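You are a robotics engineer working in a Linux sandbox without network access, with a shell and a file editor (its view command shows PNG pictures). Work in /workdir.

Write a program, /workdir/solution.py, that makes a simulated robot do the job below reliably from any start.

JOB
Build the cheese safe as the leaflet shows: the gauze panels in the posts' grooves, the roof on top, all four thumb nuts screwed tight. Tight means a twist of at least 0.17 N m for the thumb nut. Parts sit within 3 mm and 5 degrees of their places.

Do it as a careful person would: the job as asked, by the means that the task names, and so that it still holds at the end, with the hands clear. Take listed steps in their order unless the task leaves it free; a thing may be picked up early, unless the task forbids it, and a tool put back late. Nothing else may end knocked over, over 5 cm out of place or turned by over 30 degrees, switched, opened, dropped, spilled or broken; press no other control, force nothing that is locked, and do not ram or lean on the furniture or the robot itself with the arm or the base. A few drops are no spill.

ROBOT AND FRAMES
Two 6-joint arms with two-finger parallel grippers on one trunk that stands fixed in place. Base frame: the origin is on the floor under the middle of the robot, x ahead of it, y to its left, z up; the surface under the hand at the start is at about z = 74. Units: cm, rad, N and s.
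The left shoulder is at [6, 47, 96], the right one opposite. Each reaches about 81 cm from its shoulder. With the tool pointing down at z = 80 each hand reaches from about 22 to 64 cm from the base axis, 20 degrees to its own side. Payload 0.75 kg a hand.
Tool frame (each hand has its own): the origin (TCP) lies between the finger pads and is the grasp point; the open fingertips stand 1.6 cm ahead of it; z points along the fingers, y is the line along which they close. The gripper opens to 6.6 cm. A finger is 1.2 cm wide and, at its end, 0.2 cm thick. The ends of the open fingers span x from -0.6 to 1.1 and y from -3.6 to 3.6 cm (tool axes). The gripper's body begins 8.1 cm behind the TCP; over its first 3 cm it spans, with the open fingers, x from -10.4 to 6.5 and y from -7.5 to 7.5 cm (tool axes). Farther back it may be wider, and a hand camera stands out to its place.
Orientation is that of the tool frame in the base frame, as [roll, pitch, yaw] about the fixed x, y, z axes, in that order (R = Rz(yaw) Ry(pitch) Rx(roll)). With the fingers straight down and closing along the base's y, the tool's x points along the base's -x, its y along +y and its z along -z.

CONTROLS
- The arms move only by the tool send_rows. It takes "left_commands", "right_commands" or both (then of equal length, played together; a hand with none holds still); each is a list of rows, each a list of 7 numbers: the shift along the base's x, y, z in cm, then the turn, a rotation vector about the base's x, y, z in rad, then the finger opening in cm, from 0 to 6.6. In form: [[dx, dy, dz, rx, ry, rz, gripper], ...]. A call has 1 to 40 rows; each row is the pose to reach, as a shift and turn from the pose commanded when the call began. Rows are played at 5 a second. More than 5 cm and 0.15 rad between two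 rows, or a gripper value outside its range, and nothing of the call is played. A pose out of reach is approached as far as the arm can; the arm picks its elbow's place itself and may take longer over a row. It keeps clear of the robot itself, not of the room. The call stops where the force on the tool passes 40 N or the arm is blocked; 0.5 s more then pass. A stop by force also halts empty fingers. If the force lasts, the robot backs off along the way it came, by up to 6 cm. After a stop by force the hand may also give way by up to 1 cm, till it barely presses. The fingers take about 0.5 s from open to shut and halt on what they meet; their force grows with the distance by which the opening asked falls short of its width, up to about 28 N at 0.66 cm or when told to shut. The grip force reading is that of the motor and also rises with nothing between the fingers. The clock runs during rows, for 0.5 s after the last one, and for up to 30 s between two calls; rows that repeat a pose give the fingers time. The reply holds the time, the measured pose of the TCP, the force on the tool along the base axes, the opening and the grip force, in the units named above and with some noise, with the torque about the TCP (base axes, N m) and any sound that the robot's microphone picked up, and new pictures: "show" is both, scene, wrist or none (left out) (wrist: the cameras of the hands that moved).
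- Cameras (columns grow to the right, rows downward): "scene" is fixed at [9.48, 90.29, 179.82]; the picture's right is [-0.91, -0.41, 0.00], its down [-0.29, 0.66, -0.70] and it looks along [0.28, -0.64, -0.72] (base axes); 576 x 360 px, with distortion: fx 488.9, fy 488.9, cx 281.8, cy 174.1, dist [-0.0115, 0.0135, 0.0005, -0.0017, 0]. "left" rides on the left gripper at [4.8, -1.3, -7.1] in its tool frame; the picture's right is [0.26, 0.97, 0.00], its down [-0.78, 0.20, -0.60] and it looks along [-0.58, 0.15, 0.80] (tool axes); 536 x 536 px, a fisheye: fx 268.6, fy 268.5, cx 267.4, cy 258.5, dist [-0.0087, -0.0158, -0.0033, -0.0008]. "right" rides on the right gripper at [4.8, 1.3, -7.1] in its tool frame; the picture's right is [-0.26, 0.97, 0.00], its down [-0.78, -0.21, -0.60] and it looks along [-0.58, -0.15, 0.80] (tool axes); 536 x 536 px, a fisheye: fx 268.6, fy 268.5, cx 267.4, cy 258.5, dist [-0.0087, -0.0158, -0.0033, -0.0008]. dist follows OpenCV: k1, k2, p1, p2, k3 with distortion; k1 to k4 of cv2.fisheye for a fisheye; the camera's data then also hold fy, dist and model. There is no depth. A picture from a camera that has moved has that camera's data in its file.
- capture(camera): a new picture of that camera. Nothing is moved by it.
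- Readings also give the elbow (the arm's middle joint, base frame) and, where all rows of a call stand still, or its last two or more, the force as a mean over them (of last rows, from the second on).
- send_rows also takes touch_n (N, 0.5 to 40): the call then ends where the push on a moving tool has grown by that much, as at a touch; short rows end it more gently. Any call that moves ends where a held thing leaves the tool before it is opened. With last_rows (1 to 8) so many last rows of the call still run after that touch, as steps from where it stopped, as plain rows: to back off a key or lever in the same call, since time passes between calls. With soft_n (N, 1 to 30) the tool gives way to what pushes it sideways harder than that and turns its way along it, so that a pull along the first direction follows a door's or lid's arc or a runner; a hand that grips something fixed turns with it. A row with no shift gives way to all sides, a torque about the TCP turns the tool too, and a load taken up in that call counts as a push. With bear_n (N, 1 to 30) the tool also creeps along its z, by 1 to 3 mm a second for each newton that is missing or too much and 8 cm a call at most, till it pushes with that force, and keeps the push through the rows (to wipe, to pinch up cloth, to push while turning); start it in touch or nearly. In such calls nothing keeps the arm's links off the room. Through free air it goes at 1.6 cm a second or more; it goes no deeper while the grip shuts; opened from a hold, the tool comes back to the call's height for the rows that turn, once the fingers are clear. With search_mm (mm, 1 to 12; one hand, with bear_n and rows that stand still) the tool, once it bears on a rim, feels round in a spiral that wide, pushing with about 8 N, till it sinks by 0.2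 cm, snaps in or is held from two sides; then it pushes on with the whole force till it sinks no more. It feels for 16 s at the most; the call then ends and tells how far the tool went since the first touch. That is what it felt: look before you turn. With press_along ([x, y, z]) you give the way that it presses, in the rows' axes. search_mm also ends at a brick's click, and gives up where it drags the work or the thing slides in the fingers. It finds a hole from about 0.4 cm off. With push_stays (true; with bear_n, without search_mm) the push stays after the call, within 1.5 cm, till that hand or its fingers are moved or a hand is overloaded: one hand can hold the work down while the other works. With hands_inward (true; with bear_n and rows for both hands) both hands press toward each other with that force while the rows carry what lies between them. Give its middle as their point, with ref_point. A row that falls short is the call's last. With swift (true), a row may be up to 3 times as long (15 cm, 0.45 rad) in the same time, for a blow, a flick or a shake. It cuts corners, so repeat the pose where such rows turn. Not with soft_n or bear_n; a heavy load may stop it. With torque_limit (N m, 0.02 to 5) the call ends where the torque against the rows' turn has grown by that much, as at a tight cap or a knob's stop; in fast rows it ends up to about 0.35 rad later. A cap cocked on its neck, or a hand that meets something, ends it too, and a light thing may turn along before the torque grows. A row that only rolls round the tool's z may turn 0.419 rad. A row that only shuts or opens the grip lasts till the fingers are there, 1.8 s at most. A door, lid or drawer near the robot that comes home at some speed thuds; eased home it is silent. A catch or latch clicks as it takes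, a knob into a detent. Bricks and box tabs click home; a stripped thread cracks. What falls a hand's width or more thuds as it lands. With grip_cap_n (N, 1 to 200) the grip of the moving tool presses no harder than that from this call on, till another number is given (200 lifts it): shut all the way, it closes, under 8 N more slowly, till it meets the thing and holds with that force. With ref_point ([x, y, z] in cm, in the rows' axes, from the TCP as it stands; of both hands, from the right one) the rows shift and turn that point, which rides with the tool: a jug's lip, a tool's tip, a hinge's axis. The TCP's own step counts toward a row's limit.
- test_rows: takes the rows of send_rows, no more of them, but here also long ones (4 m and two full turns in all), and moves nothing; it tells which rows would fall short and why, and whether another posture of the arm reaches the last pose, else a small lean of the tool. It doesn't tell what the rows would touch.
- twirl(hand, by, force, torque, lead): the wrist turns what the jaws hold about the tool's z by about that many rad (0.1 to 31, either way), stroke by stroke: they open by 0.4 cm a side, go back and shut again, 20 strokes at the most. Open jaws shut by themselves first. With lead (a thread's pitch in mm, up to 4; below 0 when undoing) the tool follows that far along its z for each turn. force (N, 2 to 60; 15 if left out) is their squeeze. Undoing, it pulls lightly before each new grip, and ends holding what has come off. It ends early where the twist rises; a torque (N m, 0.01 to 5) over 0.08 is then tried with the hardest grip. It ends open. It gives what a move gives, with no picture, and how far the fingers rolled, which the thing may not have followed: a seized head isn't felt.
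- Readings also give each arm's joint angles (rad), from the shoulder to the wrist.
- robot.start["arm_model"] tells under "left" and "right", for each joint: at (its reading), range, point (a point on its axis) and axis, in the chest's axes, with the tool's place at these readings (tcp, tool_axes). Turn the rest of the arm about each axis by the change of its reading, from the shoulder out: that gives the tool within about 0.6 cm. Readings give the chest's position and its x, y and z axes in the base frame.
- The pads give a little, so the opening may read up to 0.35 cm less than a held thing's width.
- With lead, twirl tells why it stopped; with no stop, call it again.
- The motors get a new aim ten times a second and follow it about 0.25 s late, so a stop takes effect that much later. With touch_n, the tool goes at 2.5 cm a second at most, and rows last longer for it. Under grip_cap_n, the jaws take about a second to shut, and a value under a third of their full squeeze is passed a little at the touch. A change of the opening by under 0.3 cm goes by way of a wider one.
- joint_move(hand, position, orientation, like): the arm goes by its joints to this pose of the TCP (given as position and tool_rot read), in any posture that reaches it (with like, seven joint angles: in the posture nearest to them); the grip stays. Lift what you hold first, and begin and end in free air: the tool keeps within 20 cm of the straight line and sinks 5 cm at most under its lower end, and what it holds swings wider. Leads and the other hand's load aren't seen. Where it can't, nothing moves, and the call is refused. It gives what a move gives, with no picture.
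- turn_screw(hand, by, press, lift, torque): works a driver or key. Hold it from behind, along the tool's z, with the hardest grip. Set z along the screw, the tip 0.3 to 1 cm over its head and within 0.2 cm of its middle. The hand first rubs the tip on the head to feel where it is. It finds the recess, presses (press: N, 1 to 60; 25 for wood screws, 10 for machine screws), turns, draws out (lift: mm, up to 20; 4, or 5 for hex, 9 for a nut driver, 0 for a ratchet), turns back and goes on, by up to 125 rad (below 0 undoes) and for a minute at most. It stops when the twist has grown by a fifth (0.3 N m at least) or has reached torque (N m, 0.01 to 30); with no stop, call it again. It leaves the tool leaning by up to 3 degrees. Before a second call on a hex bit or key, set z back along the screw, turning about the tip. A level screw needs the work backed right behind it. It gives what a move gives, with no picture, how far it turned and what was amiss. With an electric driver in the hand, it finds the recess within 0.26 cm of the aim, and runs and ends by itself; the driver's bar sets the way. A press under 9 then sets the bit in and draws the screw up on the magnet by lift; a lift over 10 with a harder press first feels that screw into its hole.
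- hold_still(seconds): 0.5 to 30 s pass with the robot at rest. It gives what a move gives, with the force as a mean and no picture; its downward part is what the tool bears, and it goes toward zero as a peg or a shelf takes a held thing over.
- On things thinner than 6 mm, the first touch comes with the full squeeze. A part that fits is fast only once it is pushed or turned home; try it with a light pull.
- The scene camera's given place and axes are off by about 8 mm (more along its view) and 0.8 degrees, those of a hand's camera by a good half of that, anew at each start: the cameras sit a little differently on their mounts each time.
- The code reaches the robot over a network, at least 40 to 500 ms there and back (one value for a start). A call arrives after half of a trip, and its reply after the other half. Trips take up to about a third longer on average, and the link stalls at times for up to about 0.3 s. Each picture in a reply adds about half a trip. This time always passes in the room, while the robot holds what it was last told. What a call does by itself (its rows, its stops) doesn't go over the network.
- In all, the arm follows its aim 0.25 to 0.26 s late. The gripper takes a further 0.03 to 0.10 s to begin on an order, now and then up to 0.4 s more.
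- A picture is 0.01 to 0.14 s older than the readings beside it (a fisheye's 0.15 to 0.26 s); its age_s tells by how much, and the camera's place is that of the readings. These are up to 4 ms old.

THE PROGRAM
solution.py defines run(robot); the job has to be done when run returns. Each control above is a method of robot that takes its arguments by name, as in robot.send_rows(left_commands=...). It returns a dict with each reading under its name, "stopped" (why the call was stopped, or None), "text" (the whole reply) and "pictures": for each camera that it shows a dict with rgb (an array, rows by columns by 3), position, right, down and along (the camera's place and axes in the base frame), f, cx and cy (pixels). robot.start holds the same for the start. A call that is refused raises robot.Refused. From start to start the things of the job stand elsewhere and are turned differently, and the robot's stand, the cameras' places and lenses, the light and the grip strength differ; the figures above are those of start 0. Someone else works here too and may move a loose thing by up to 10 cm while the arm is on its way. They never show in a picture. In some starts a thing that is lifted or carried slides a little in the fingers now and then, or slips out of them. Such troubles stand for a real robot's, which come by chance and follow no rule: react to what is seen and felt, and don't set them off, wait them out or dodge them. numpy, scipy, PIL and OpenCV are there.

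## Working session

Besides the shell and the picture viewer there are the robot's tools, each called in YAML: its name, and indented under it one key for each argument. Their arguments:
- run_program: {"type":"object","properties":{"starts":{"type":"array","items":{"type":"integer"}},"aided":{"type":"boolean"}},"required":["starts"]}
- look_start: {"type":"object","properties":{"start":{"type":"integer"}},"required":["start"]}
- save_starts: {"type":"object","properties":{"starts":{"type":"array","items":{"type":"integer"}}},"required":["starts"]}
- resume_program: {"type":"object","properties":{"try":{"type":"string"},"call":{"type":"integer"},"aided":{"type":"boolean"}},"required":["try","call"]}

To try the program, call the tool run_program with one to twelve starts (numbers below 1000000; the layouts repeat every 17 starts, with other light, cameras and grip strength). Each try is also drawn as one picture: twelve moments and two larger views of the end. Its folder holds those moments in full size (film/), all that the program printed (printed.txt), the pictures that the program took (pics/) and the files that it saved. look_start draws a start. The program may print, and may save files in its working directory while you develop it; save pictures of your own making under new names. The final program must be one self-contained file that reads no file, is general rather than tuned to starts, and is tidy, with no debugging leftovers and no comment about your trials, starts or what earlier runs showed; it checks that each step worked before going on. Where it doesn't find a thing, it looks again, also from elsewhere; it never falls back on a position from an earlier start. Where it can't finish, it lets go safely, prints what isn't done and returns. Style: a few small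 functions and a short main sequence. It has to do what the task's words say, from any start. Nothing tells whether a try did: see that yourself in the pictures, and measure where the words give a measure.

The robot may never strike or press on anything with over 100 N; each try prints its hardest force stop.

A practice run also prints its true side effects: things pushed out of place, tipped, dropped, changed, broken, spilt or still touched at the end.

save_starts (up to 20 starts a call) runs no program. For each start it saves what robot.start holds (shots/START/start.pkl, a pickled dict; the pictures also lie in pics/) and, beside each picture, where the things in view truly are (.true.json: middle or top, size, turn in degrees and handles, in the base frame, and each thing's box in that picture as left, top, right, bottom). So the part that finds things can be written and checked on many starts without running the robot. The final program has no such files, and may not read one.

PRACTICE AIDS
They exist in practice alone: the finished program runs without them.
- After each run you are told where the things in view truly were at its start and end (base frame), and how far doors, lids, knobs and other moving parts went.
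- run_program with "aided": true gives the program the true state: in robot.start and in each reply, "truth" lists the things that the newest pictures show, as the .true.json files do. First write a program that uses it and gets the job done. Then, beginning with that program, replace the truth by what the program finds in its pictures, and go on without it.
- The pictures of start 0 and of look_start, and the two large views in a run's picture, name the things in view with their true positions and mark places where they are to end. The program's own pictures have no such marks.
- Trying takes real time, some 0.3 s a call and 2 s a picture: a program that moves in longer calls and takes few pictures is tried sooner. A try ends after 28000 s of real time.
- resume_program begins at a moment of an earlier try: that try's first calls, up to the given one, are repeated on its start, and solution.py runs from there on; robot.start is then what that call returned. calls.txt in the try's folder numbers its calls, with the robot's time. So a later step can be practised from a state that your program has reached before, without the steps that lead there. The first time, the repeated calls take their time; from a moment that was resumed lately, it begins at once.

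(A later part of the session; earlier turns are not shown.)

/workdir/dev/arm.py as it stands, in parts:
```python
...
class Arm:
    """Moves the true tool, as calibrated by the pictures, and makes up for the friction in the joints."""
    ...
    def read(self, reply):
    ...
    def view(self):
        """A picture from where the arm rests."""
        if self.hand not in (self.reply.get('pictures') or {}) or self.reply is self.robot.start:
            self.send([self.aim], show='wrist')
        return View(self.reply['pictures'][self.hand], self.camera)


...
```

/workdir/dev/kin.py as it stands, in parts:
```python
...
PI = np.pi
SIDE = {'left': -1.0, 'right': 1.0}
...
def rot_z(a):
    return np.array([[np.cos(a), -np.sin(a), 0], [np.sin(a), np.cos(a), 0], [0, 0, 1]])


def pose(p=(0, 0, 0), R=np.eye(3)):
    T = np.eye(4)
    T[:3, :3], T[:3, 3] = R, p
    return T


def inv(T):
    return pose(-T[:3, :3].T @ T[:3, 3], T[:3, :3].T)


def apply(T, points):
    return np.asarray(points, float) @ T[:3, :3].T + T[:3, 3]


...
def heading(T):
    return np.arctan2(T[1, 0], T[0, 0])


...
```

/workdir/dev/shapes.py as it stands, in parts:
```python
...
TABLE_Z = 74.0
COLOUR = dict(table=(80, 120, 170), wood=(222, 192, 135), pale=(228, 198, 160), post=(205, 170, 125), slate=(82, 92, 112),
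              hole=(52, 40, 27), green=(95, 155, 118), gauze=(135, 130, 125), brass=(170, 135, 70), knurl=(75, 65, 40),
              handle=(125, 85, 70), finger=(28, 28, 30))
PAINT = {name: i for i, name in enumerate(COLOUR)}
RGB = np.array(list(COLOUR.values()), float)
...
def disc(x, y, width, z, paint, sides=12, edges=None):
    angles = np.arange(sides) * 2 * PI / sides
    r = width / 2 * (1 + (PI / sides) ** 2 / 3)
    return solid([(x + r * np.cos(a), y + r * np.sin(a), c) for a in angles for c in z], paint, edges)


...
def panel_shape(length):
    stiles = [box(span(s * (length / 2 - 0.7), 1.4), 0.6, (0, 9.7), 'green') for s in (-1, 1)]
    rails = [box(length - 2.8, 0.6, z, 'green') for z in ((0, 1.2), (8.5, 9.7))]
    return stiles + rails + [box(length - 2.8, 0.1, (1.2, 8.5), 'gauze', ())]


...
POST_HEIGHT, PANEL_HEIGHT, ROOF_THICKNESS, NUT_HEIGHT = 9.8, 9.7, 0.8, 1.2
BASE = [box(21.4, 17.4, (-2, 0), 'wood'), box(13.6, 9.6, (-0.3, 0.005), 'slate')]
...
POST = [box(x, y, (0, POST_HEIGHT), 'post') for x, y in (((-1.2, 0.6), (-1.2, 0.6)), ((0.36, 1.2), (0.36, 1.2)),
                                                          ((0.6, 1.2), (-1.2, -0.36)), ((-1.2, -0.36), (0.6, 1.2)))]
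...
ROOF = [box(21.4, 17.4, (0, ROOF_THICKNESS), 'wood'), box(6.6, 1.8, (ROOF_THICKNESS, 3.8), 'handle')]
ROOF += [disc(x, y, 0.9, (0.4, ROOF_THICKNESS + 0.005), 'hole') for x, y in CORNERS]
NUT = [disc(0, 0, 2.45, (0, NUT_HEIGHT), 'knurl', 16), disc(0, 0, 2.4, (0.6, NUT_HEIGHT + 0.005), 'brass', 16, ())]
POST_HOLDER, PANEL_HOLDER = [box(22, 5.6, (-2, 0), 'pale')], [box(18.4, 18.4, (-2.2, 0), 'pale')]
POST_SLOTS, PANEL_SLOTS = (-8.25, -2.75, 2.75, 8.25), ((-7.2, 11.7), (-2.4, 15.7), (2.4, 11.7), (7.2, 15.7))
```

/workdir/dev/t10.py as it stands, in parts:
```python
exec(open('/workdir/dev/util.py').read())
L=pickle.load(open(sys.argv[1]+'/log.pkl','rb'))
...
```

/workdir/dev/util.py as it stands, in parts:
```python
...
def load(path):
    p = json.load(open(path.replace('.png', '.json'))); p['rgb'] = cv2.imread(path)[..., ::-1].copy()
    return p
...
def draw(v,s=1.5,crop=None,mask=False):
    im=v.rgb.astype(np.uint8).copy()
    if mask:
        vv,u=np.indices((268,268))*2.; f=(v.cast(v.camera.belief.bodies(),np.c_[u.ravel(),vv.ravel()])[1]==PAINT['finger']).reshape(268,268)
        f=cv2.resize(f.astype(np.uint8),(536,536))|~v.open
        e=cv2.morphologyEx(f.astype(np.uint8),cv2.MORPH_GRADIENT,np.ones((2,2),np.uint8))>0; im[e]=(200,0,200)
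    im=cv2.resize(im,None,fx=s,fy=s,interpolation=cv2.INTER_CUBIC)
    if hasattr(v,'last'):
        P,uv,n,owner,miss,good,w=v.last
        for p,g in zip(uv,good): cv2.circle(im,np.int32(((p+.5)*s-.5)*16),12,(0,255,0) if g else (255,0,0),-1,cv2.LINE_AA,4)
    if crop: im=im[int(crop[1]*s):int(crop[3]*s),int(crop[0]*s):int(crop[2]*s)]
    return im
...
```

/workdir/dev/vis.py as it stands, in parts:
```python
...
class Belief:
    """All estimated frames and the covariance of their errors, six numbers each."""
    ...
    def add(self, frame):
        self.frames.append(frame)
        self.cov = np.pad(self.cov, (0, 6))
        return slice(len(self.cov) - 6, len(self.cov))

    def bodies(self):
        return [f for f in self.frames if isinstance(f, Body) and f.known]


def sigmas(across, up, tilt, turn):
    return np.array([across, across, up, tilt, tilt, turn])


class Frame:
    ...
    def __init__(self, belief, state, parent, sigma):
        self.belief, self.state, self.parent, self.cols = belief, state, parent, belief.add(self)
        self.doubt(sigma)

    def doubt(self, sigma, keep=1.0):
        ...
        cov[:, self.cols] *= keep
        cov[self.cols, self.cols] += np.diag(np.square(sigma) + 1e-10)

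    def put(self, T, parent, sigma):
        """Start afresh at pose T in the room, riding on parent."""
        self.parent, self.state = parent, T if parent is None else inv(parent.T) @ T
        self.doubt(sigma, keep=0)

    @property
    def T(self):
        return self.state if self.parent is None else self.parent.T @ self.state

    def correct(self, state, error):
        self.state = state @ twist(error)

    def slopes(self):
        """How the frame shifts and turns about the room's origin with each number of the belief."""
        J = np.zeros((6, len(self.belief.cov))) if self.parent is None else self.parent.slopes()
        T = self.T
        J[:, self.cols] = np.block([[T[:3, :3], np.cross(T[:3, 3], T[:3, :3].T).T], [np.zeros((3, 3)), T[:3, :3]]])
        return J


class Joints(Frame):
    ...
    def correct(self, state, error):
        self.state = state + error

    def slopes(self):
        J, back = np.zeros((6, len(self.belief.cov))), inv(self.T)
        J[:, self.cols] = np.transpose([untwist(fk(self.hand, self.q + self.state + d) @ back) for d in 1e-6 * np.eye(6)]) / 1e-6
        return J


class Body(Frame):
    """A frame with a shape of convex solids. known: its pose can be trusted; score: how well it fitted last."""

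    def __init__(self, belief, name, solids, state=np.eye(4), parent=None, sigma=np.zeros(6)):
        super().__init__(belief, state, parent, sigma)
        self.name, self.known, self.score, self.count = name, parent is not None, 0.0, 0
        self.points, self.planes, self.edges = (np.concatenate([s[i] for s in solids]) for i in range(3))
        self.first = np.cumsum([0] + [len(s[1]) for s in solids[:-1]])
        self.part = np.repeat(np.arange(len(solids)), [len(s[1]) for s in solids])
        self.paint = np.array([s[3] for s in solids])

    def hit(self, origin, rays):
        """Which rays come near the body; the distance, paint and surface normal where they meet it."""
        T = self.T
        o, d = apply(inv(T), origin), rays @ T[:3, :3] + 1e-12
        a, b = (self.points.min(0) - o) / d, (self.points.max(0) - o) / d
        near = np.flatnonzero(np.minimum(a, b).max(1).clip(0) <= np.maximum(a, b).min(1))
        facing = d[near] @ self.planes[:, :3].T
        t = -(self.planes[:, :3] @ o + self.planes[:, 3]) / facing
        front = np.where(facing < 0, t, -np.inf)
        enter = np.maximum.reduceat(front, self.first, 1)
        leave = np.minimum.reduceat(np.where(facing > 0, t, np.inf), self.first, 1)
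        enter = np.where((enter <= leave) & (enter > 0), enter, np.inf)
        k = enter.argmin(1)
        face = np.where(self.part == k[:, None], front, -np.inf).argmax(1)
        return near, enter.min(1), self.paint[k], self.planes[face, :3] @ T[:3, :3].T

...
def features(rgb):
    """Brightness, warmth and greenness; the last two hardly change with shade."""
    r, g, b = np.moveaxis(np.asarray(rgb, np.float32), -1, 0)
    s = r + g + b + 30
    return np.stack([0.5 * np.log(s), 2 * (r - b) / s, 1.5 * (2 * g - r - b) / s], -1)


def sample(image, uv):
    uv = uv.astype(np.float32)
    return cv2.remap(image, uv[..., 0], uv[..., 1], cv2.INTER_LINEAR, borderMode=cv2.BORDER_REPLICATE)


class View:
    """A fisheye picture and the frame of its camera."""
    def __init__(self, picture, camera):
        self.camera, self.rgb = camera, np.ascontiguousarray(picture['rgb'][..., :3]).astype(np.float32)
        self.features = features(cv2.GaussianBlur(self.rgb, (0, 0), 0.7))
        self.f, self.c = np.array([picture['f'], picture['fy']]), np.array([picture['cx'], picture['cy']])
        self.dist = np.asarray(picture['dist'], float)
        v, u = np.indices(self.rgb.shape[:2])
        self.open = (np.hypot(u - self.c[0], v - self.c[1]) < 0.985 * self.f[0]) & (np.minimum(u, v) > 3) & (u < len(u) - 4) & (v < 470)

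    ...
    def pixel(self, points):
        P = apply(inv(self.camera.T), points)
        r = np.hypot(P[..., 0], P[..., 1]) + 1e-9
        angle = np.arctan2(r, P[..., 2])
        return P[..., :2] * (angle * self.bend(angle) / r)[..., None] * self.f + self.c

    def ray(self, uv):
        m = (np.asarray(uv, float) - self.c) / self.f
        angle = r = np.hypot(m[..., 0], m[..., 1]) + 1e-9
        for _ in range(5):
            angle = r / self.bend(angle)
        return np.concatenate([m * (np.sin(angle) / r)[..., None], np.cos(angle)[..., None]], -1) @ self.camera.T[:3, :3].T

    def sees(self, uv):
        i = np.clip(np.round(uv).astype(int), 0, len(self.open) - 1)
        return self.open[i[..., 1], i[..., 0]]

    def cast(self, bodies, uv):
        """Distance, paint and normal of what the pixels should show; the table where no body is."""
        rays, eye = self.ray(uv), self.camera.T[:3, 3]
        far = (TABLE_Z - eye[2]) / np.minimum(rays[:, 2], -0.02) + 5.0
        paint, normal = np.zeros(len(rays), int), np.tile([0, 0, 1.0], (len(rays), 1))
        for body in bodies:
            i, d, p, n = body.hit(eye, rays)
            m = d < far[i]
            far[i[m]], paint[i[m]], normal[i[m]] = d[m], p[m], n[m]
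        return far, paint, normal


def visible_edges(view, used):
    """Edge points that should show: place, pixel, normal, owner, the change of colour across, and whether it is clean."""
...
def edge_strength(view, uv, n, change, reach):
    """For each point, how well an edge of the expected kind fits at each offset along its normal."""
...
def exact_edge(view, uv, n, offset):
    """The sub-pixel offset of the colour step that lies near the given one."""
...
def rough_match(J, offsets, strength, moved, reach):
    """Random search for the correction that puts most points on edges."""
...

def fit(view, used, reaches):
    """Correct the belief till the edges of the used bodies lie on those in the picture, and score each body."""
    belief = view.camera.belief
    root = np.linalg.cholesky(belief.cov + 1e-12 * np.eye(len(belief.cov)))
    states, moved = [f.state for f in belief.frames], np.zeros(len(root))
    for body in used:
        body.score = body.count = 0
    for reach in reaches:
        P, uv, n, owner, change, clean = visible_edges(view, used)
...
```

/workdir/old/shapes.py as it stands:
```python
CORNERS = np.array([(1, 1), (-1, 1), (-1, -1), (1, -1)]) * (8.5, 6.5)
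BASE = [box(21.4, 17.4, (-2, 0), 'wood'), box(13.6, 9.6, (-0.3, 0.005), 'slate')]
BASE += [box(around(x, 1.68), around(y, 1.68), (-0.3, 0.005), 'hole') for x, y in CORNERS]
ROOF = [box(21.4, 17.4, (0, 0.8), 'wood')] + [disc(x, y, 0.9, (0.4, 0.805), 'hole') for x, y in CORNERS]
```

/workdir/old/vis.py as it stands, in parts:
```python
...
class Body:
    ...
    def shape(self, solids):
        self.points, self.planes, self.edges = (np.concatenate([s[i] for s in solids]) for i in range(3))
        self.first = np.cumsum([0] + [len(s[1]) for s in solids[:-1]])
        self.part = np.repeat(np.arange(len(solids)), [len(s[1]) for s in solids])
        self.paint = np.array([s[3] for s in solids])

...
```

View /workdir/pics/m.png

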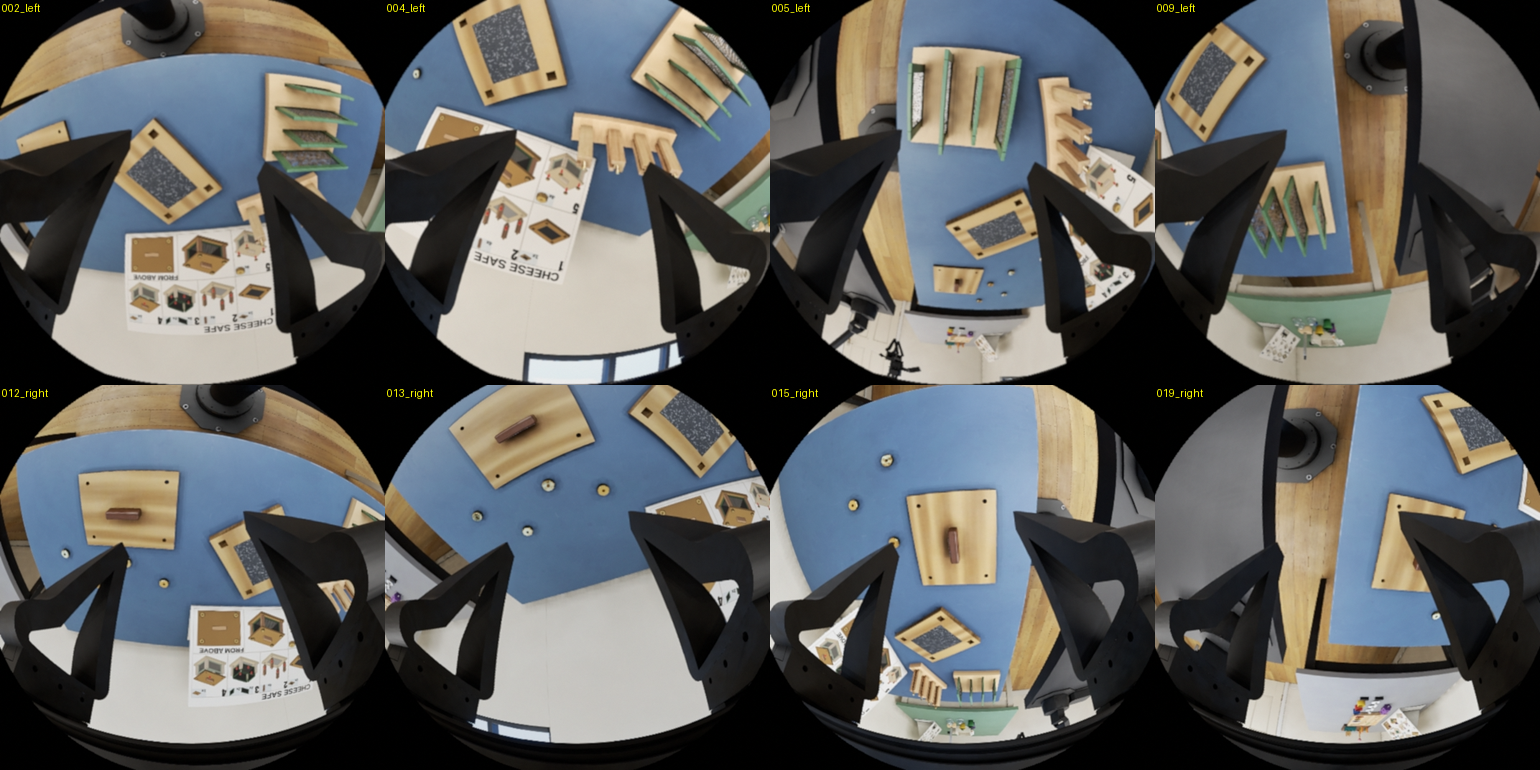

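```bash
cd /workdir; cp -r dev old/dev_2040; python3 - <<'E'
import re
p='dev/vis.py'; s=open(p).read()
s=s.replace('''        return [f for f in self.frames if isinstance(f, Body) and f.known]
''','''        return [f for f in self.frames if isinstance(f, Body) and f.root.found]

    def save(self):
        return self.cov.copy(), [(f.state, f.parent, f.found) for f in self.frames]

    def restore(self, saved):
        self.cov = saved[0].copy()
        for f, values in zip(self.frames, saved[1]):
            f.state, f.parent, f.found = values
''')
s=s.replace('''        self.belief, self.state, self.parent, self.cols = belief, state, parent, belief.add(self)
''','''        self.belief, self.state, self.parent, self.cols = belief, state, parent, belief.add(self)
        self.found = parent is not None
''')
s=s.replace('''        self.parent, self.state = parent, T if parent is None else inv(parent.T) @ T
''','''        self.parent, self.state, self.found = parent, T if parent is None else inv(parent.T) @ T, True
''')
s=s.replace('''known: its pose can be trusted; score: how well it fitted last."""''','''score: the share of its count of edge points that fitted last."""''')
s=s.replace("self.name, self.known, self.score, self.count = name, parent is not None, 0.0, 0","self.name, self.score, self.count = name, 0.0, 0")
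s=s.replace('''    def hit(self, origin, rays):''','''    @property
    def root(self):
        return self.parent.root if isinstance(self.parent, Body) else self

    def family(self):
        """The body and all that rides on it."""
        return [self] + [b for f in self.belief.frames if f.parent is self for b in f.family()]

    def gap(self, points):
        """About how far each point is from the body; below zero inside it."""
        P = apply(inv(self.T), points)
        return np.maximum.reduceat(P @ self.planes[:, :3].T + self.planes[:, 3], self.first, -1).min(-1)

    def hit(self, origin, rays):''')
s=s.replace('''        """Distance, paint and normal of what the pixels should show; the table where no body is."""
        rays, eye = self.ray(uv), self.camera.T[:3, 3]
        far = (TABLE_Z - eye[2]) / np.minimum(rays[:, 2], -0.02) + 5.0
        paint, normal = np.zeros(len(rays), int), np.tile([0, 0, 1.0], (len(rays), 1))
        for body in bodies:
            i, d, p, n = body.hit(eye, rays)
            m = d < far[i]
            far[i[m]], paint[i[m]], normal[i[m]] = d[m], p[m], n[m]
        return far, paint, normal
''','''        return cast(bodies, self.camera.T[:3, 3], self.ray(uv))


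def cast(bodies, eye, rays):
    """Distance, paint and normal of what the rays meet; just under the table where they meet no body."""
    far = (TABLE_Z - eye[2]) / np.minimum(rays[:, 2], -0.02) + 5.0
    paint, normal = np.zeros(len(rays), int), np.tile([0, 0, 1.0], (len(rays), 1))
    for body in bodies:
        i, d, p, n = body.hit(eye, rays)
        m = d < far[i]
        far[i[m]], paint[i[m]], normal[i[m]] = d[m], p[m], n[m]
    return far, paint, normal
''')
i=s.index('def fit(view'); s=s[:i]+'''def fit(view, used, widest=40):
    """Correct the belief till the edges of the used bodies lie on those in the picture; give the share that does."""
    belief = view.camera.belief
    root = np.linalg.cholesky(belief.cov + 1e-12 * np.eye(len(belief.cov)))
    states, moved = [f.state for f in belief.frames], np.zeros(len(root))
    for body in used:
        body.score = body.count = 0
    reach = None
    while reach != 3:
        P, uv, n, owner, change, clean = visible_edges(view, used)
        if len(P) < 10:
            return 0.0
        slope = np.stack([((view.pixel(P + 1e-3 * e) - uv) * n).sum(1) / 1e-3 for e in np.eye(3)], 1)
        lever, own = np.c_[slope, np.cross(P, slope)], view.camera.slopes()
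        J = np.concatenate([lever[owner == i] @ ((b.slopes() - own) @ root) for i, b in enumerate(used)])
        reach = max(3, round(reach / 2.2)) if reach else int(np.clip(3 + 3.5 * np.sqrt((J * J).sum(1).mean()), 8, widest))
        offsets, strength = edge_strength(view, uv, n, change, reach)
        x = rough_match(J, offsets, strength, moved, reach) if reach > 5 else np.zeros(len(root))
        for width in (2.5, 1.5, 1.0) if reach > 3 else (1.2, 0.8):
            k = (strength * np.exp(-0.5 * ((offsets - (J @ x)[:, None]) / (1.5 * width)) ** 2)).argmax(1)
            found, sure = offsets[k] if reach > 4 else exact_edge(view, uv, n, offsets[k]), strength[np.arange(len(k)), k]
            for _ in range(3):
                miss = found - J @ x
                weight = sure * np.where(clean, 1, 0.15) / (1 + (miss / (0.7 * width)) ** 2) ** 2
                H = J.T * weight @ J + np.eye(len(root))
                x = np.linalg.solve(H, J.T * weight @ found - moved)
        moved = moved + x
        for frame, state in zip(belief.frames, states):
            frame.correct(state, root[frame.cols] @ moved)
    belief.cov = root @ np.linalg.solve(H, root.T)
    good, told = (sure > 0.3) & (np.abs(miss) < 1.0), np.linalg.norm(change, axis=1) > 0.15
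    for i, body in enumerate(used):
        body.count = (told & (owner == i)).sum()
        body.score = good[told & (owner == i)].sum() / max(body.count, 1)
    view.drawn[used[0]] = (uv + (J @ x)[:, None] * n, good, np.sqrt(moved @ moved))  # DEV
    return good[told].sum() / max(told.sum(), 10)
'''
s=s.replace('''        self.dist = np.asarray(picture['dist'], float)
''','''        self.dist = np.asarray(picture['dist'], float)
        self.drawn = {}  # DEV
''')
open(p,'w').write(s)
p='dev/shapes.py'; s=open(p).read()
s=s.replace("disc(0, 0, 2.4, (0.6, NUT_HEIGHT + 0.005), 'brass', 16, ())]","disc(0, 0, 2.4, (0.6, NUT_HEIGHT + 0.005), 'brass', 16, ()),\n       disc(0, 0, 0.62, (0.6, NUT_HEIGHT + 0.01), 'hole')]")
open(p,'w').write(s)
p='dev/util.py'; s=open(p).read()
s=s.replace('''    if hasattr(v,'last'):
        P,uv,n,owner,miss,good,w=v.last
''','''    for uv,good,_ in v.drawn.values():
''')
s+='''
class Replay:
    def __init__(s,start): s.start=start
    class Refused(Exception): pass
def logged(run): return [l for l in pickle.load(open(glob.glob(f'/workdir/runs/{run}')[0]+'/log.pkl','rb')) if l['kind']=='call']
def note(*a): pass
'''
open(p,'w').write(s)
E
cat > dev/find.py <<'E'
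# ---------------------------------------------------------------- finding things in a picture

CELL = 0.5
GRID = np.stack(np.meshgrid(np.arange(-5, 105, CELL), np.arange(-90, 90, CELL), indexing='ij'), -1)


def from_above(view, z, hiding):
    """The picture's features on the level z, cell by cell, and where that level shows past the hiding bodies."""
    coarse = np.stack(np.meshgrid(*[np.arange(2.0, len(view.open), 4)] * 2), -1)
    hidden = (view.cast(hiding, coarse.reshape(-1, 2))[1] > 0).reshape(coarse.shape[:2]).astype(np.uint8)
    P = np.dstack([GRID, np.full(GRID.shape[:2], z)])
    uv, eye = view.pixel(P), view.camera.T[:3, 3]
    steep = np.linalg.norm(P - eye, axis=2) < 2.2 * (eye[2] - TABLE_Z) + 5
    return sample(view.features, uv), view.sees(uv) & steep & (sample(cv2.dilate(hidden, np.ones((2, 2))), (uv - 2) / 4) == 0)


def template(body):
    """Points on a body, its load and the table round them as seen from above, and the features they should show."""
    T, eye = body.T, body.T[:3, 3] + (0, 0, 5000)
    x, y = (np.arange(-size - 2.1, size + 2.2, 0.3) for size in body.points.max(0)[:2])
    rays = apply(T, [(a, b, 0) for a in x for b in y]) - eye
    rays /= np.linalg.norm(rays, axis=1)[:, None]
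    far, paint, _ = cast(body.family(), eye, rays)
    P = eye + far[:, None] * rays
    P[:, 2] = P[:, 2].clip(TABLE_Z)
    rng = np.random.default_rng(0)
    groups = [np.flatnonzero(paint == p) for p in set(paint) - {PAINT['gauze'], PAINT['brass']}]
    chosen = np.concatenate([rng.permutation(g)[:int(1.5 * len(g) ** 0.5)] for g in groups])
    return apply(inv(T), P[chosen])[:, :2], P[chosen, 2].round(), features(RGB[paint[chosen]])


def best_match(view, body, within):
    """The pose on the table, at most that far from the body's, whose template is most like the picture."""
    points, heights, expected = template(body)
    hiding = [b for b in view.camera.belief.bodies() if b.root is not body]
    levels, level = np.unique(heights, return_inverse=True)
    shown, seen = (np.array(maps) for maps in zip(*[from_above(view, z, hiding) for z in levels]))
    allowed = seen[0] & (np.linalg.norm(GRID - body.T[:2, 3], axis=2) < within) & (np.abs(GRID - (50, 0)) < (37, 72)).all(2)
    rows, columns = 2 * np.argwhere(allowed[::2, ::2]).T
    best, shown = (0.0, None), (shown * seen[..., None]).reshape(-1, 3)
    for yaw in np.arange(36 * bool(len(rows))) * PI / 18:
        i, j = np.round(points @ rot_z(yaw)[:2, :2].T / CELL).astype(int).T
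        cells = (rows * GRID.shape[1] + columns)[:, None] + np.ravel_multi_index((level, i + 36, j + 36), seen.shape) - 36 * (GRID.shape[1] + 1)
        f, m = shown[cells], seen.ravel()[cells].astype(np.float32)
        n, sum_f, sum_e = m.sum(1) + 1, f.sum(1), m @ expected
        f = f.reshape(len(f), -1)
        both = f @ expected.ravel() - (sum_f * sum_e).sum(1) / n
        spread = ((f * f).sum(1) - (sum_f ** 2).sum(1) / n + 0.01 * n) * (m @ (expected ** 2).sum(1) - (sum_e ** 2).sum(1) / n + 0.01 * n)
        score = both / np.sqrt(spread) * np.minimum(n / len(points) + 0.15, 1)
        k = score.argmax()
        if score[k] > best[0]:
            best = score[k], pose(np.r_[GRID[rows[k], columns[k]], body.T[2, 3]], rot_z(yaw))
    return best
E
cat > dev/t11.py <<'E'
exec(open('/workdir/dev/util.py').read())
for s in map(int,sys.argv[1:]):
    C=logged(f'01[23]_start{s}'); B=Belief(); rb=Replay(C[0]['reply']); arms={h:Arm(rb,B,h) for h in SIDE}
    tr={t['name']:t for c in C for t in c['reply'].get('truth') or []}
    base=Body(B,'cheese safe base',BASE,pose((0,0,76))); roof=Body(B,'cheese safe roof',ROOF,pose((0,0,74))); ph=Body(B,'post holder',POST_HOLDER,pose((0,0,76))); nh=Body(B,'panel holder',PANEL_HOLDER,pose((0,0,76.2)))
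    posts=[Body(B,'post',POST,pose((x,0,0)),ph,sigmas(.05,.02,.01,.02)) for x in POST_SLOTS]
    pan=[Body(B,'panel',panel_shape(l),pose((0,y,-1.7)),nh,sigmas(.1,.02,.02,.005)) for y,l in PANEL_SLOTS]
    for c in C:
        for h,p in (c['reply'].get('pictures') or {}).items():
            A=arms[h]; A.read(c['reply']); v=View(p,A.camera); t0=time.time(); out=[]
            for b in (base,nh,ph,roof):
                sc,T=best_match(v,b,200); t=tr[b.name]
                out.append('%.2f %5.1f %4.0f'%(sc,np.linalg.norm(T[:2,3]-t['centre'][:2]),(np.degrees(heading(T))-t['yaw']+90)%360-90))
            print(s,h[0],' | '.join(out),'%.1fs'%(time.time()-t0))
E
python3 dev/t11.py 34 35 39 43
```

```text
34 l 0.70   1.5    3 | 0.67   1.2   -1 | 0.70  55.1  -20 | 0.62  43.5  259 5.4s
34 l 0.67   0.9  183 | 0.67  34.8  -51 | 0.69   1.0  180 | 0.70  64.9   -1 4.0s
34 l 0.67   1.3  173 | 0.71  58.0  169 | 0.74  42.0  -20 | 0.77   4.0  179 6.0s
34 l 0.65   1.7    3 | 0.69   1.4   -1 | 0.73  28.7  -70 | 0.67  64.0  179 4.0s
34 r 0.57  35.1  233 | 0.68  63.9  169 | 0.72  35.7  100 | 0.81   1.7  179 5.2s
34 r 0.55  33.2  233 | 0.68  65.9   -1 | 0.71  34.7  100 | 0.78   1.3  179 3.8s
34 r 0.67   1.9  183 | 0.78   7.1   -1 | 0.79   5.6  180 | 0.79   1.1   -1 6.2s
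34 r 0.53  50.1  223 | 0.56  68.8  -21 | 0.70  39.8  260 | 0.61   2.5   -1 4.2s
35 l 0.70   0.6    8 | 0.70   1.6  -89 | 0.69  23.3  268 | 0.70  63.2  160 5.3s
35 l 0.54  36.2  208 | 0.59  43.3  -79 | 0.76   1.8  178 | 0.59 101.3   80 3.8s
35 l 0.65   3.5  178 | 0.78  64.1  201 | 0.71  35.1  188 | 0.74   3.0   90 6.6s
35 l 0.74   0.8  188 | 0.67   2.0    1 | 0.73  32.2  -32 | 0.67  33.9  -50 4.1s
35 r 0.73   1.7    8 | 0.69  62.0  201 | 0.71  35.6  -32 | 0.79   1.3  180 5.8s
35 r 0.52  37.6  158 | 0.66  57.9  101 | 0.67  65.7  208 | 0.65  38.8  -20 4.0s
35 r 0.62   4.4    8 | 0.70  64.8  -59 | 0.80   6.0    8 | 0.77   2.1   -0 5.9s
35 r 0.55  32.5  238 | 0.69  66.0   21 | 0.72  41.3   58 | 0.80   1.0  180 4.1s
39 l 0.71   1.7   -2 | 0.69   2.0    1 | 0.73   2.0  173 | 0.64  53.3  172 5.0s
39 l 0.51  28.3   78 | 0.59  26.4   81 | 0.73   1.5  183 | 0.59  55.4    2 3.8s
39 l 0.67   0.8   -2 | 0.79  56.7   71 | 0.72   7.7   23 | 0.79   1.7  172 5.9s
39 l 0.62   0.8   -2 | 0.72   1.4    1 | 0.76  17.8  243 | 0.68  59.8   12 4.0s
39 r 0.75   1.7  178 | 0.70  56.7  251 | 0.70  29.1  -27 | 0.81   1.4    2 5.5s
39 r 0.53  30.5  208 | 0.63  65.5  -29 | 0.67  40.4  183 | 0.65   1.4  182 3.9s
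39 r 0.63   3.0  178 | 0.78   2.4   -9 | 0.73   1.4   -7 | 0.78   2.1    2 6.4s
39 r 0.75   1.7  178 | 0.72  56.7  241 | 0.76  58.9    3 | 0.80   1.4  182 4.2s
43 l 0.69   4.0   -6 | 0.74  49.9  158 | 0.70  26.4  192 | 0.77   5.7  178 5.3s
43 l 0.51  25.0  -16 | 0.62  51.5  -12 | 0.70   9.6    2 | 0.60  44.4  168 3.9s
43 l 0.64   5.2   -6 | 0.66  43.0  168 | 0.70  66.8   32 | 0.70  12.2   -2 6.7s
43 l 0.69   4.5   -6 | 0.65   4.1   -2 | 0.72  25.8  182 | 0.63  56.9  -82 4.1s
43 r 0.61  34.2  254 | 0.70  54.1   78 | 0.70  70.7  192 | 0.79   0.5  178 5.0s
43 r 0.50  59.0   94 | 0.64  50.1   78 | 0.72  70.3  172 | 0.65  42.5   18 3.8s
43 r 0.67   2.9  174 | 0.73  10.6  178 | 0.79  10.5   -8 | 0.73   1.9  178 5.9s
43 r 0.58  33.2  254 | 0.68  54.0  258 | 0.67  87.1  262 | 0.78   1.0   -2 4.0s
```

```bash
cd /workdir; cat > dev/t12.py <<'E'
exec(open('/workdir/dev/util.py').read())
for n,c in COLOUR.items(): print(n,features(c))
ims=[]
for s in range(34,51):
    C=logged(f'01[23]_start{s}'); P=[p for c in C for h,p in (c['reply'].get('pictures') or {}).items()]
    p=P[2 if s%2 else 6]; ims.append(cv2.resize(p['rgb'][:400,:,:3],None,fx=.5,fy=.5,interpolation=cv2.INTER_AREA))
    f=np.concatenate([features(cv2.GaussianBlur(p['rgb'][40:200,120:420,:3].astype(np.float32),(0,0),1)).reshape(-1,3) for p in P[:3]+P[4:7]])
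    t=f[f[:,1]<-.1]; w=f[(f[:,1]>.15)&(f[:,2]<.2)]
    print(s,'table',*[np.percentile(t[:,k],[10,50,90]).round(2) for k in range(3)],'wood',*[np.percentile(w[:,k],[10,50,90]).round(2) for k in range(3)])
save(ims,6)
E
python3 dev/t12.py
```

```text
table [ 2.996 -0.45  -0.038]
wood [3.181 0.301 0.07 ]
pale [3.212 0.221 0.019]
post [3.136 0.302 0.028]
slate [ 2.878 -0.19  -0.047]
hole [2.502 0.336 0.01 ]
green [ 2.993 -0.116  0.366]
gauze [3.02  0.048 0.   ]
brass [3.002 0.494 0.111]
knurl [2.674 0.333 0.107]
handle [ 2.868  0.355 -0.121]
finger [ 2.377 -0.034 -0.026]
34 table [2.9  3.02 3.1 ] [-0.33 -0.29 -0.21] [-0.04 -0.02 -0.  ] wood [2.9  3.08 3.18] [0.19 0.27 0.36] [0.01 0.04 0.07]
35 table [2.92 2.99 3.09] [-0.23 -0.22 -0.17] [0.   0.01 0.03] wood [2.94 3.14 3.26] [0.2  0.32 0.47] [0.04 0.07 0.1 ]
36 table [2.87 3.   3.09] [-0.32 -0.3  -0.24] [-0.03 -0.01 -0.  ] wood [2.93 3.12 3.21] [0.18 0.27 0.44] [0.02 0.05 0.07]
37 table [2.75 2.92 3.27] [-0.42 -0.35 -0.14] [-0.04 -0.01  0.02] wood [2.86 3.05 3.22] [0.18 0.26 0.36] [0.03 0.06 0.08]
38 table [2.97 3.07 3.16] [-0.28 -0.26 -0.17] [-0.01  0.01  0.02] wood [3.01 3.15 3.21] [0.17 0.23 0.32] [0.04 0.06 0.08]
39 table [2.95 3.06 3.15] [-0.37 -0.32 -0.22] [-0.03 -0.01  0.01] wood [3.01 3.17 3.24] [0.17 0.23 0.32] [0.03 0.05 0.07]
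40 table [3.01 3.09 3.16] [-0.28 -0.23 -0.16] [0.02 0.03 0.04] wood [2.97 3.16 3.24] [0.19 0.28 0.4 ] [0.05 0.07 0.09]
41 table [3.03 3.14 3.2 ] [-0.32 -0.28 -0.18] [0.01 0.02 0.03] wood [2.92 3.18 3.25] [0.17 0.22 0.4 ] [0.05 0.06 0.08]
42 table [2.94 3.04 3.12] [-0.33 -0.28 -0.22] [-0.03 -0.02 -0.01] wood [2.86 3.13 3.22] [0.18 0.27 0.46] [0.   0.04 0.06]
43 table [2.86 3.06 3.15] [-0.29 -0.26 -0.17] [-0.04 -0.01  0.01] wood [2.92 3.13 3.21] [0.2  0.27 0.46] [0.   0.03 0.06]
44 table [2.88 2.99 3.08] [-0.36 -0.32 -0.23] [-0.06 -0.03 -0.01] wood [2.92 3.1  3.19] [0.19 0.26 0.36] [-0.    0.03  0.05]
45 table [2.88 3.   3.06] [-0.42 -0.38 -0.3 ] [-0.03 -0.01  0.01] wood [2.88 3.1  3.17] [0.16 0.2  0.33] [0.04 0.06 0.08]
46 table [2.94 3.06 3.14] [-0.32 -0.26 -0.17] [-0.02  0.01  0.03] wood [2.97 3.15 3.23] [0.19 0.27 0.39] [0.03 0.05 0.07]
47 table [2.85 2.99 3.1 ] [-0.37 -0.35 -0.25] [-0.04 -0.03 -0.01] wood [2.92 3.12 3.2 ] [0.18 0.25 0.35] [0.02 0.04 0.07]
48 table [2.82 2.96 3.02] [-0.32 -0.27 -0.23] [-0.01  0.01  0.03] wood [2.89 3.09 3.19] [0.2  0.28 0.43] [0.03 0.06 0.08]
49 table [2.86 2.98 3.09] [-0.41 -0.37 -0.26] [-0.05 -0.03 -0.01] wood [2.86 3.09 3.16] [0.18 0.25 0.33] [0.02 0.04 0.07]
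50 table [2.9  3.06 3.16] [-0.35 -0.3  -0.19] [-0.02  0.01  0.02] wood [2.97 3.15 3.21] [0.16 0.21 0.32] [0.03 0.05 0.07]
```

View /workdir/pics/m.png

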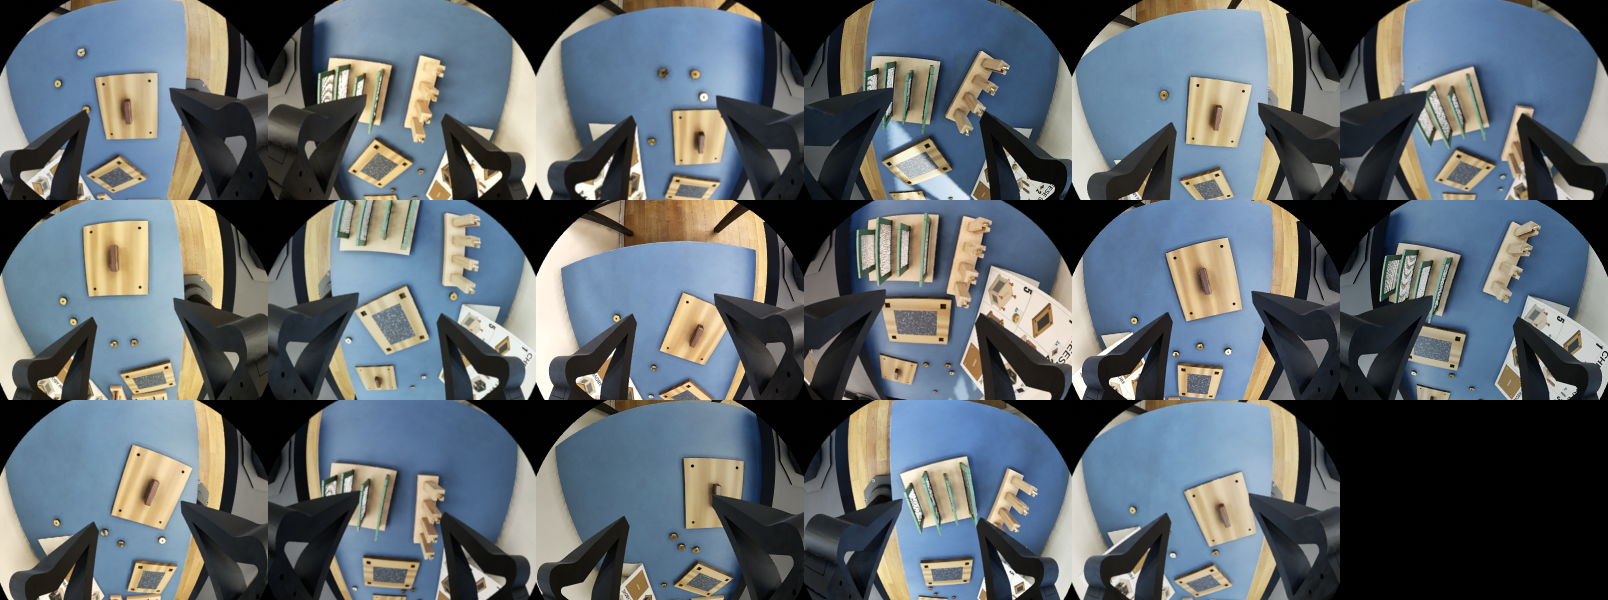

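```bash
cd /workdir; sed -i 's/table=(80, 120, 170)/table=(95, 130, 170)/' dev/shapes.py; cat > dev/find.py <<'E'
# ---------------------------------------------------------------- finding things in a picture

CELL, PATCH = 0.5, 33
GRID = np.stack(np.meshgrid(np.arange(0, 100, CELL), np.arange(-85, 85, CELL), indexing='ij'), -1)


def could_be(paint, f):
    """Which features fit a paint."""
    _, warm, green = np.moveaxis(f, -1, 0)
    wood = (warm > 0.08) & (green < 0.15)
    return dict(table=(warm < -0.08) & (green < 0.1), slate=(warm < 0.05) & (green < 0.1), wood=wood, post=wood,
                pale=(warm > -0.08) | (green > 0.1), green=green > 0.12, handle=(warm > 0.05) & (green < -0.01))[paint]


def from_above(view, z, hiding):
    """The picture's features on the level z, cell by cell, and where that level shows past the hiding bodies."""
    P = np.dstack([GRID, np.full(GRID.shape[:2], z)])
    uv, eye = view.pixel(P), view.camera.T[:3, 3]
    steep = np.linalg.norm(P - eye, axis=2) < 1.9 * (eye[2] - TABLE_Z) + 5
    return sample(view.features, uv), view.sees(uv) & steep & (sample(hiding, (uv - 2) / 4) == 0)


def covered(view, bodies):
    """A coarse mask of what the bodies hide in the picture."""
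    uv = np.stack(np.meshgrid(*[np.arange(2.0, len(view.open), 4)] * 2), -1)
    mask = (view.cast(bodies, uv.reshape(-1, 2))[1] > 0).reshape(uv.shape[:2])
    return cv2.dilate(mask.astype(np.uint8), np.ones((3, 3)))


def template(body):
    """A body, its load and the table round it from straight above: for each paint its cells and their height."""
    cells = np.stack(np.meshgrid(*[np.arange(-PATCH, PATCH + 1) * CELL] * 2, [0], indexing='ij'), -1).reshape(-1, 3)
    eye = body.T[:3, 3] + (0, 0, 1e4)
    far, paint, _ = cast(body.family(), eye, (apply(body.T, cells) - eye) / 1e4)
    paint[(np.abs(cells) > body.points.max(0) + 2)[:, :2].any(1)] = -1
    for name in ('table', 'slate', 'wood', 'post', 'pale', 'green', 'handle'):
        m = paint == PAINT[name]
        if m.any():
            yield name, m.reshape(2 * PATCH + 1, -1) / np.float32(m.sum()), max(TABLE_Z, eye[2] - np.median(far[m]))


def best_match(view, body, within):
    """The pose on the table, at most that far from the body's, where its paints fit the picture best."""
    hiding, layers = covered(view, [b for b in body.belief.bodies() if b.root is not body]), []
    for paint, cells, z in template(body):
        f, seen = from_above(view, z, hiding)
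        fits = could_be(paint, f).astype(np.float32)
        if paint in ('green', 'handle'):
            fits = cv2.dilate(fits, np.ones((2, 2)))
        layers.append((np.where(seen, fits, np.float32(0.5)), cells.astype(np.float32)))
    best, near = (0.0, body.T), np.linalg.norm(GRID - body.T[:2, 3], axis=2) < within
    for degrees in range(0, 360, 6):
        turn = cv2.getRotationMatrix2D((PATCH, PATCH), degrees, 1)
        score = near * np.prod([cv2.filter2D(fits, -1, cv2.warpAffine(cells, turn, cells.shape)) for fits, cells in layers], 0)
        k = np.unravel_index(score.argmax(), score.shape)
        if score[k] > best[0]:
            best = score[k], pose(np.r_[GRID[k], body.T[2, 3]], rot_z(np.radians(degrees)))
    return best
E
python3 dev/t11.py 34 35 39 43
```

```text
34 l 0.40   1.0   -1 | 0.53   1.4   -1 | 0.47  31.5  -20 | 0.28  63.6   11 16.7s
34 l 0.43   1.0   -1 | 0.44  41.4  -85 | 0.50   1.1    4 | 0.30  75.9  161 16.5s
34 l 0.40   1.2   -7 | 0.46   2.4   -1 | 0.50  42.2  160 | 0.54   4.9  179 17.0s
34 l 0.40   2.0   -1 | 0.45   1.4   -1 | 0.40  34.3  -20 | 0.34  61.3  179 16.7s
34 r 0.33   2.5   -1 | 0.20 106.5  173 | 0.47  66.2  160 | 0.84   2.1  179 16.4s
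34 r 0.31   1.3   -1 | 0.23  57.4  269 | 0.31  38.0  -68 | 0.70   1.0  179 16.5s
34 r 0.41   2.4   -1 | 0.21  96.0  227 | 0.51  54.1  -20 | 0.87   0.6  179 16.6s
34 r 0.27   2.1   -1 | 0.21  36.1  125 | 0.41  77.0  -20 | 0.37  41.4   89 16.5s
35 l 0.55   0.6    2 | 0.45   1.6    5 | 0.55   2.6    2 | 0.20 101.1   80 16.3s
35 l 0.27  29.7   32 | 0.40  44.9  101 | 0.70   1.8    2 | 0.17  63.1  -16 16.5s
35 l 0.42   2.1  182 | 0.38   1.7   -1 | 0.54   0.4  182 | 0.18  59.6  -22 16.3s
35 l 0.52   0.8    2 | 0.52  35.3  101 | 0.41  44.4    8 | 0.20  70.6  -40 16.3s
35 r 0.46   1.7    8 | 0.19 104.5  191 | 0.49  41.2    8 | 0.75   1.7  182 16.1s
35 r 0.24  62.2  218 | 0.18 109.9  -73 | 0.43  43.5    8 | 0.40   2.7  170 16.1s
35 r 0.38   3.7  182 | 0.20  79.3  107 | 0.47  39.6    2 | 0.61   1.0  182 16.3s
35 r 0.37   1.6  182 | 0.21  56.6  -79 | 0.39  55.3  110 | 0.67   0.6  182 16.4s
39 l 0.47   1.2   -2 | 0.46   1.3   -1 | 0.48   2.6  183 | 0.19   1.0    2 16.5s
39 l 0.28  32.9  118 | 0.36  44.1   71 | 0.56   1.5    3 | 0.19  59.8   20 16.5s
39 l 0.49   0.5  184 | 0.48   1.4   -1 | 0.40  42.8  183 | 0.20   4.3    8 16.2s
39 l 0.42   0.5   -2 | 0.49  40.8  155 | 0.44  45.3  183 | 0.19  81.4    2 16.3s
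39 r 0.57   2.2   -2 | 0.23   2.1  179 | 0.46  30.2  159 | 0.89   1.8    2 16.2s
39 r 0.24  73.9  124 | 0.18  44.4   29 | 0.42  36.3    3 | 0.56   1.2    2 16.3s
39 r 0.44   3.0  178 | 0.27   2.4  161 | 0.57   1.0    3 | 0.70   1.7    2 16.3s
39 r 0.55   1.7   -2 | 0.18  51.6  251 | 0.47  72.6  183 | 0.75   2.1    2 16.1s
43 l 0.48   2.9   -0 | 0.38   3.1   -2 | 0.49  25.7  182 | 0.69   4.6   -4 16.5s
43 l 0.29   3.5  174 | 0.26   2.5   -2 | 0.53   3.3   -4 | 0.22  63.0  206 16.8s
43 l 0.44   4.7  174 | 0.46   4.2   -2 | 0.44   3.0   -4 | 0.59  13.7   -4 16.8s
43 l 0.44   3.5  174 | 0.42   4.5   -2 | 0.53  11.5   98 | 0.25  84.9  -22 16.4s
43 r 0.32   1.8  174 | 0.18  24.6  160 | 0.45  31.3  182 | 0.76   0.4   -4 16.5s
43 r 0.23  64.6  174 | 0.16 100.2  268 | 0.35  36.1   -4 | 0.28  50.7   98 16.5s
43 r 0.57   3.3  174 | 0.26  86.9   88 | 0.62  30.9  -88 | 0.57   1.5   -4 16.4s
43 r 0.25  19.1  162 | 0.19  49.1   -2 | 0.30  94.3  -82 | 0.82   0.6   -4 16.3s
```

```bash
cd /workdir; cat > dev/t13.py <<'E'
exec(open('/workdir/dev/util.py').read())
ims=[]
for s,k in ((35,0),(35,2),(43,2),(39,6)):
    C=[c for c in logged(f'01[23]_start{s}')]; B=Belief(); rb=Replay(C[0]['reply']); arms={h:Arm(rb,B,h) for h in SIDE}
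    c=[c for c in C if c['reply'].get('pictures')][k]
    for h,p in c['reply']['pictures'].items():
        A=arms[h]; A.read(c['reply']); v=View(p,A.camera); fit(v,A.fingers)
        m=covered(v,B.bodies())
        im=v.rgb.copy(); M=cv2.resize(m,(536,536),interpolation=0)>0; im[M]=im[M]*.5+(60,0,60)
        cl=np.zeros_like(im)
        for n,col in (('slate',(90,90,90)),('table',(0,0,255)),('wood',(255,200,0)),('green',(0,255,0)),('handle',(255,0,0))): cl[could_be(n,v.features)]=col
        ims+=[cv2.resize(i[:400].astype(np.uint8),None,fx=.72,fy=.72,interpolation=cv2.INTER_AREA) for i in (im,cl)]
save(ims,4)
E
python3 dev/t13.py
```

```text
(no output)
```

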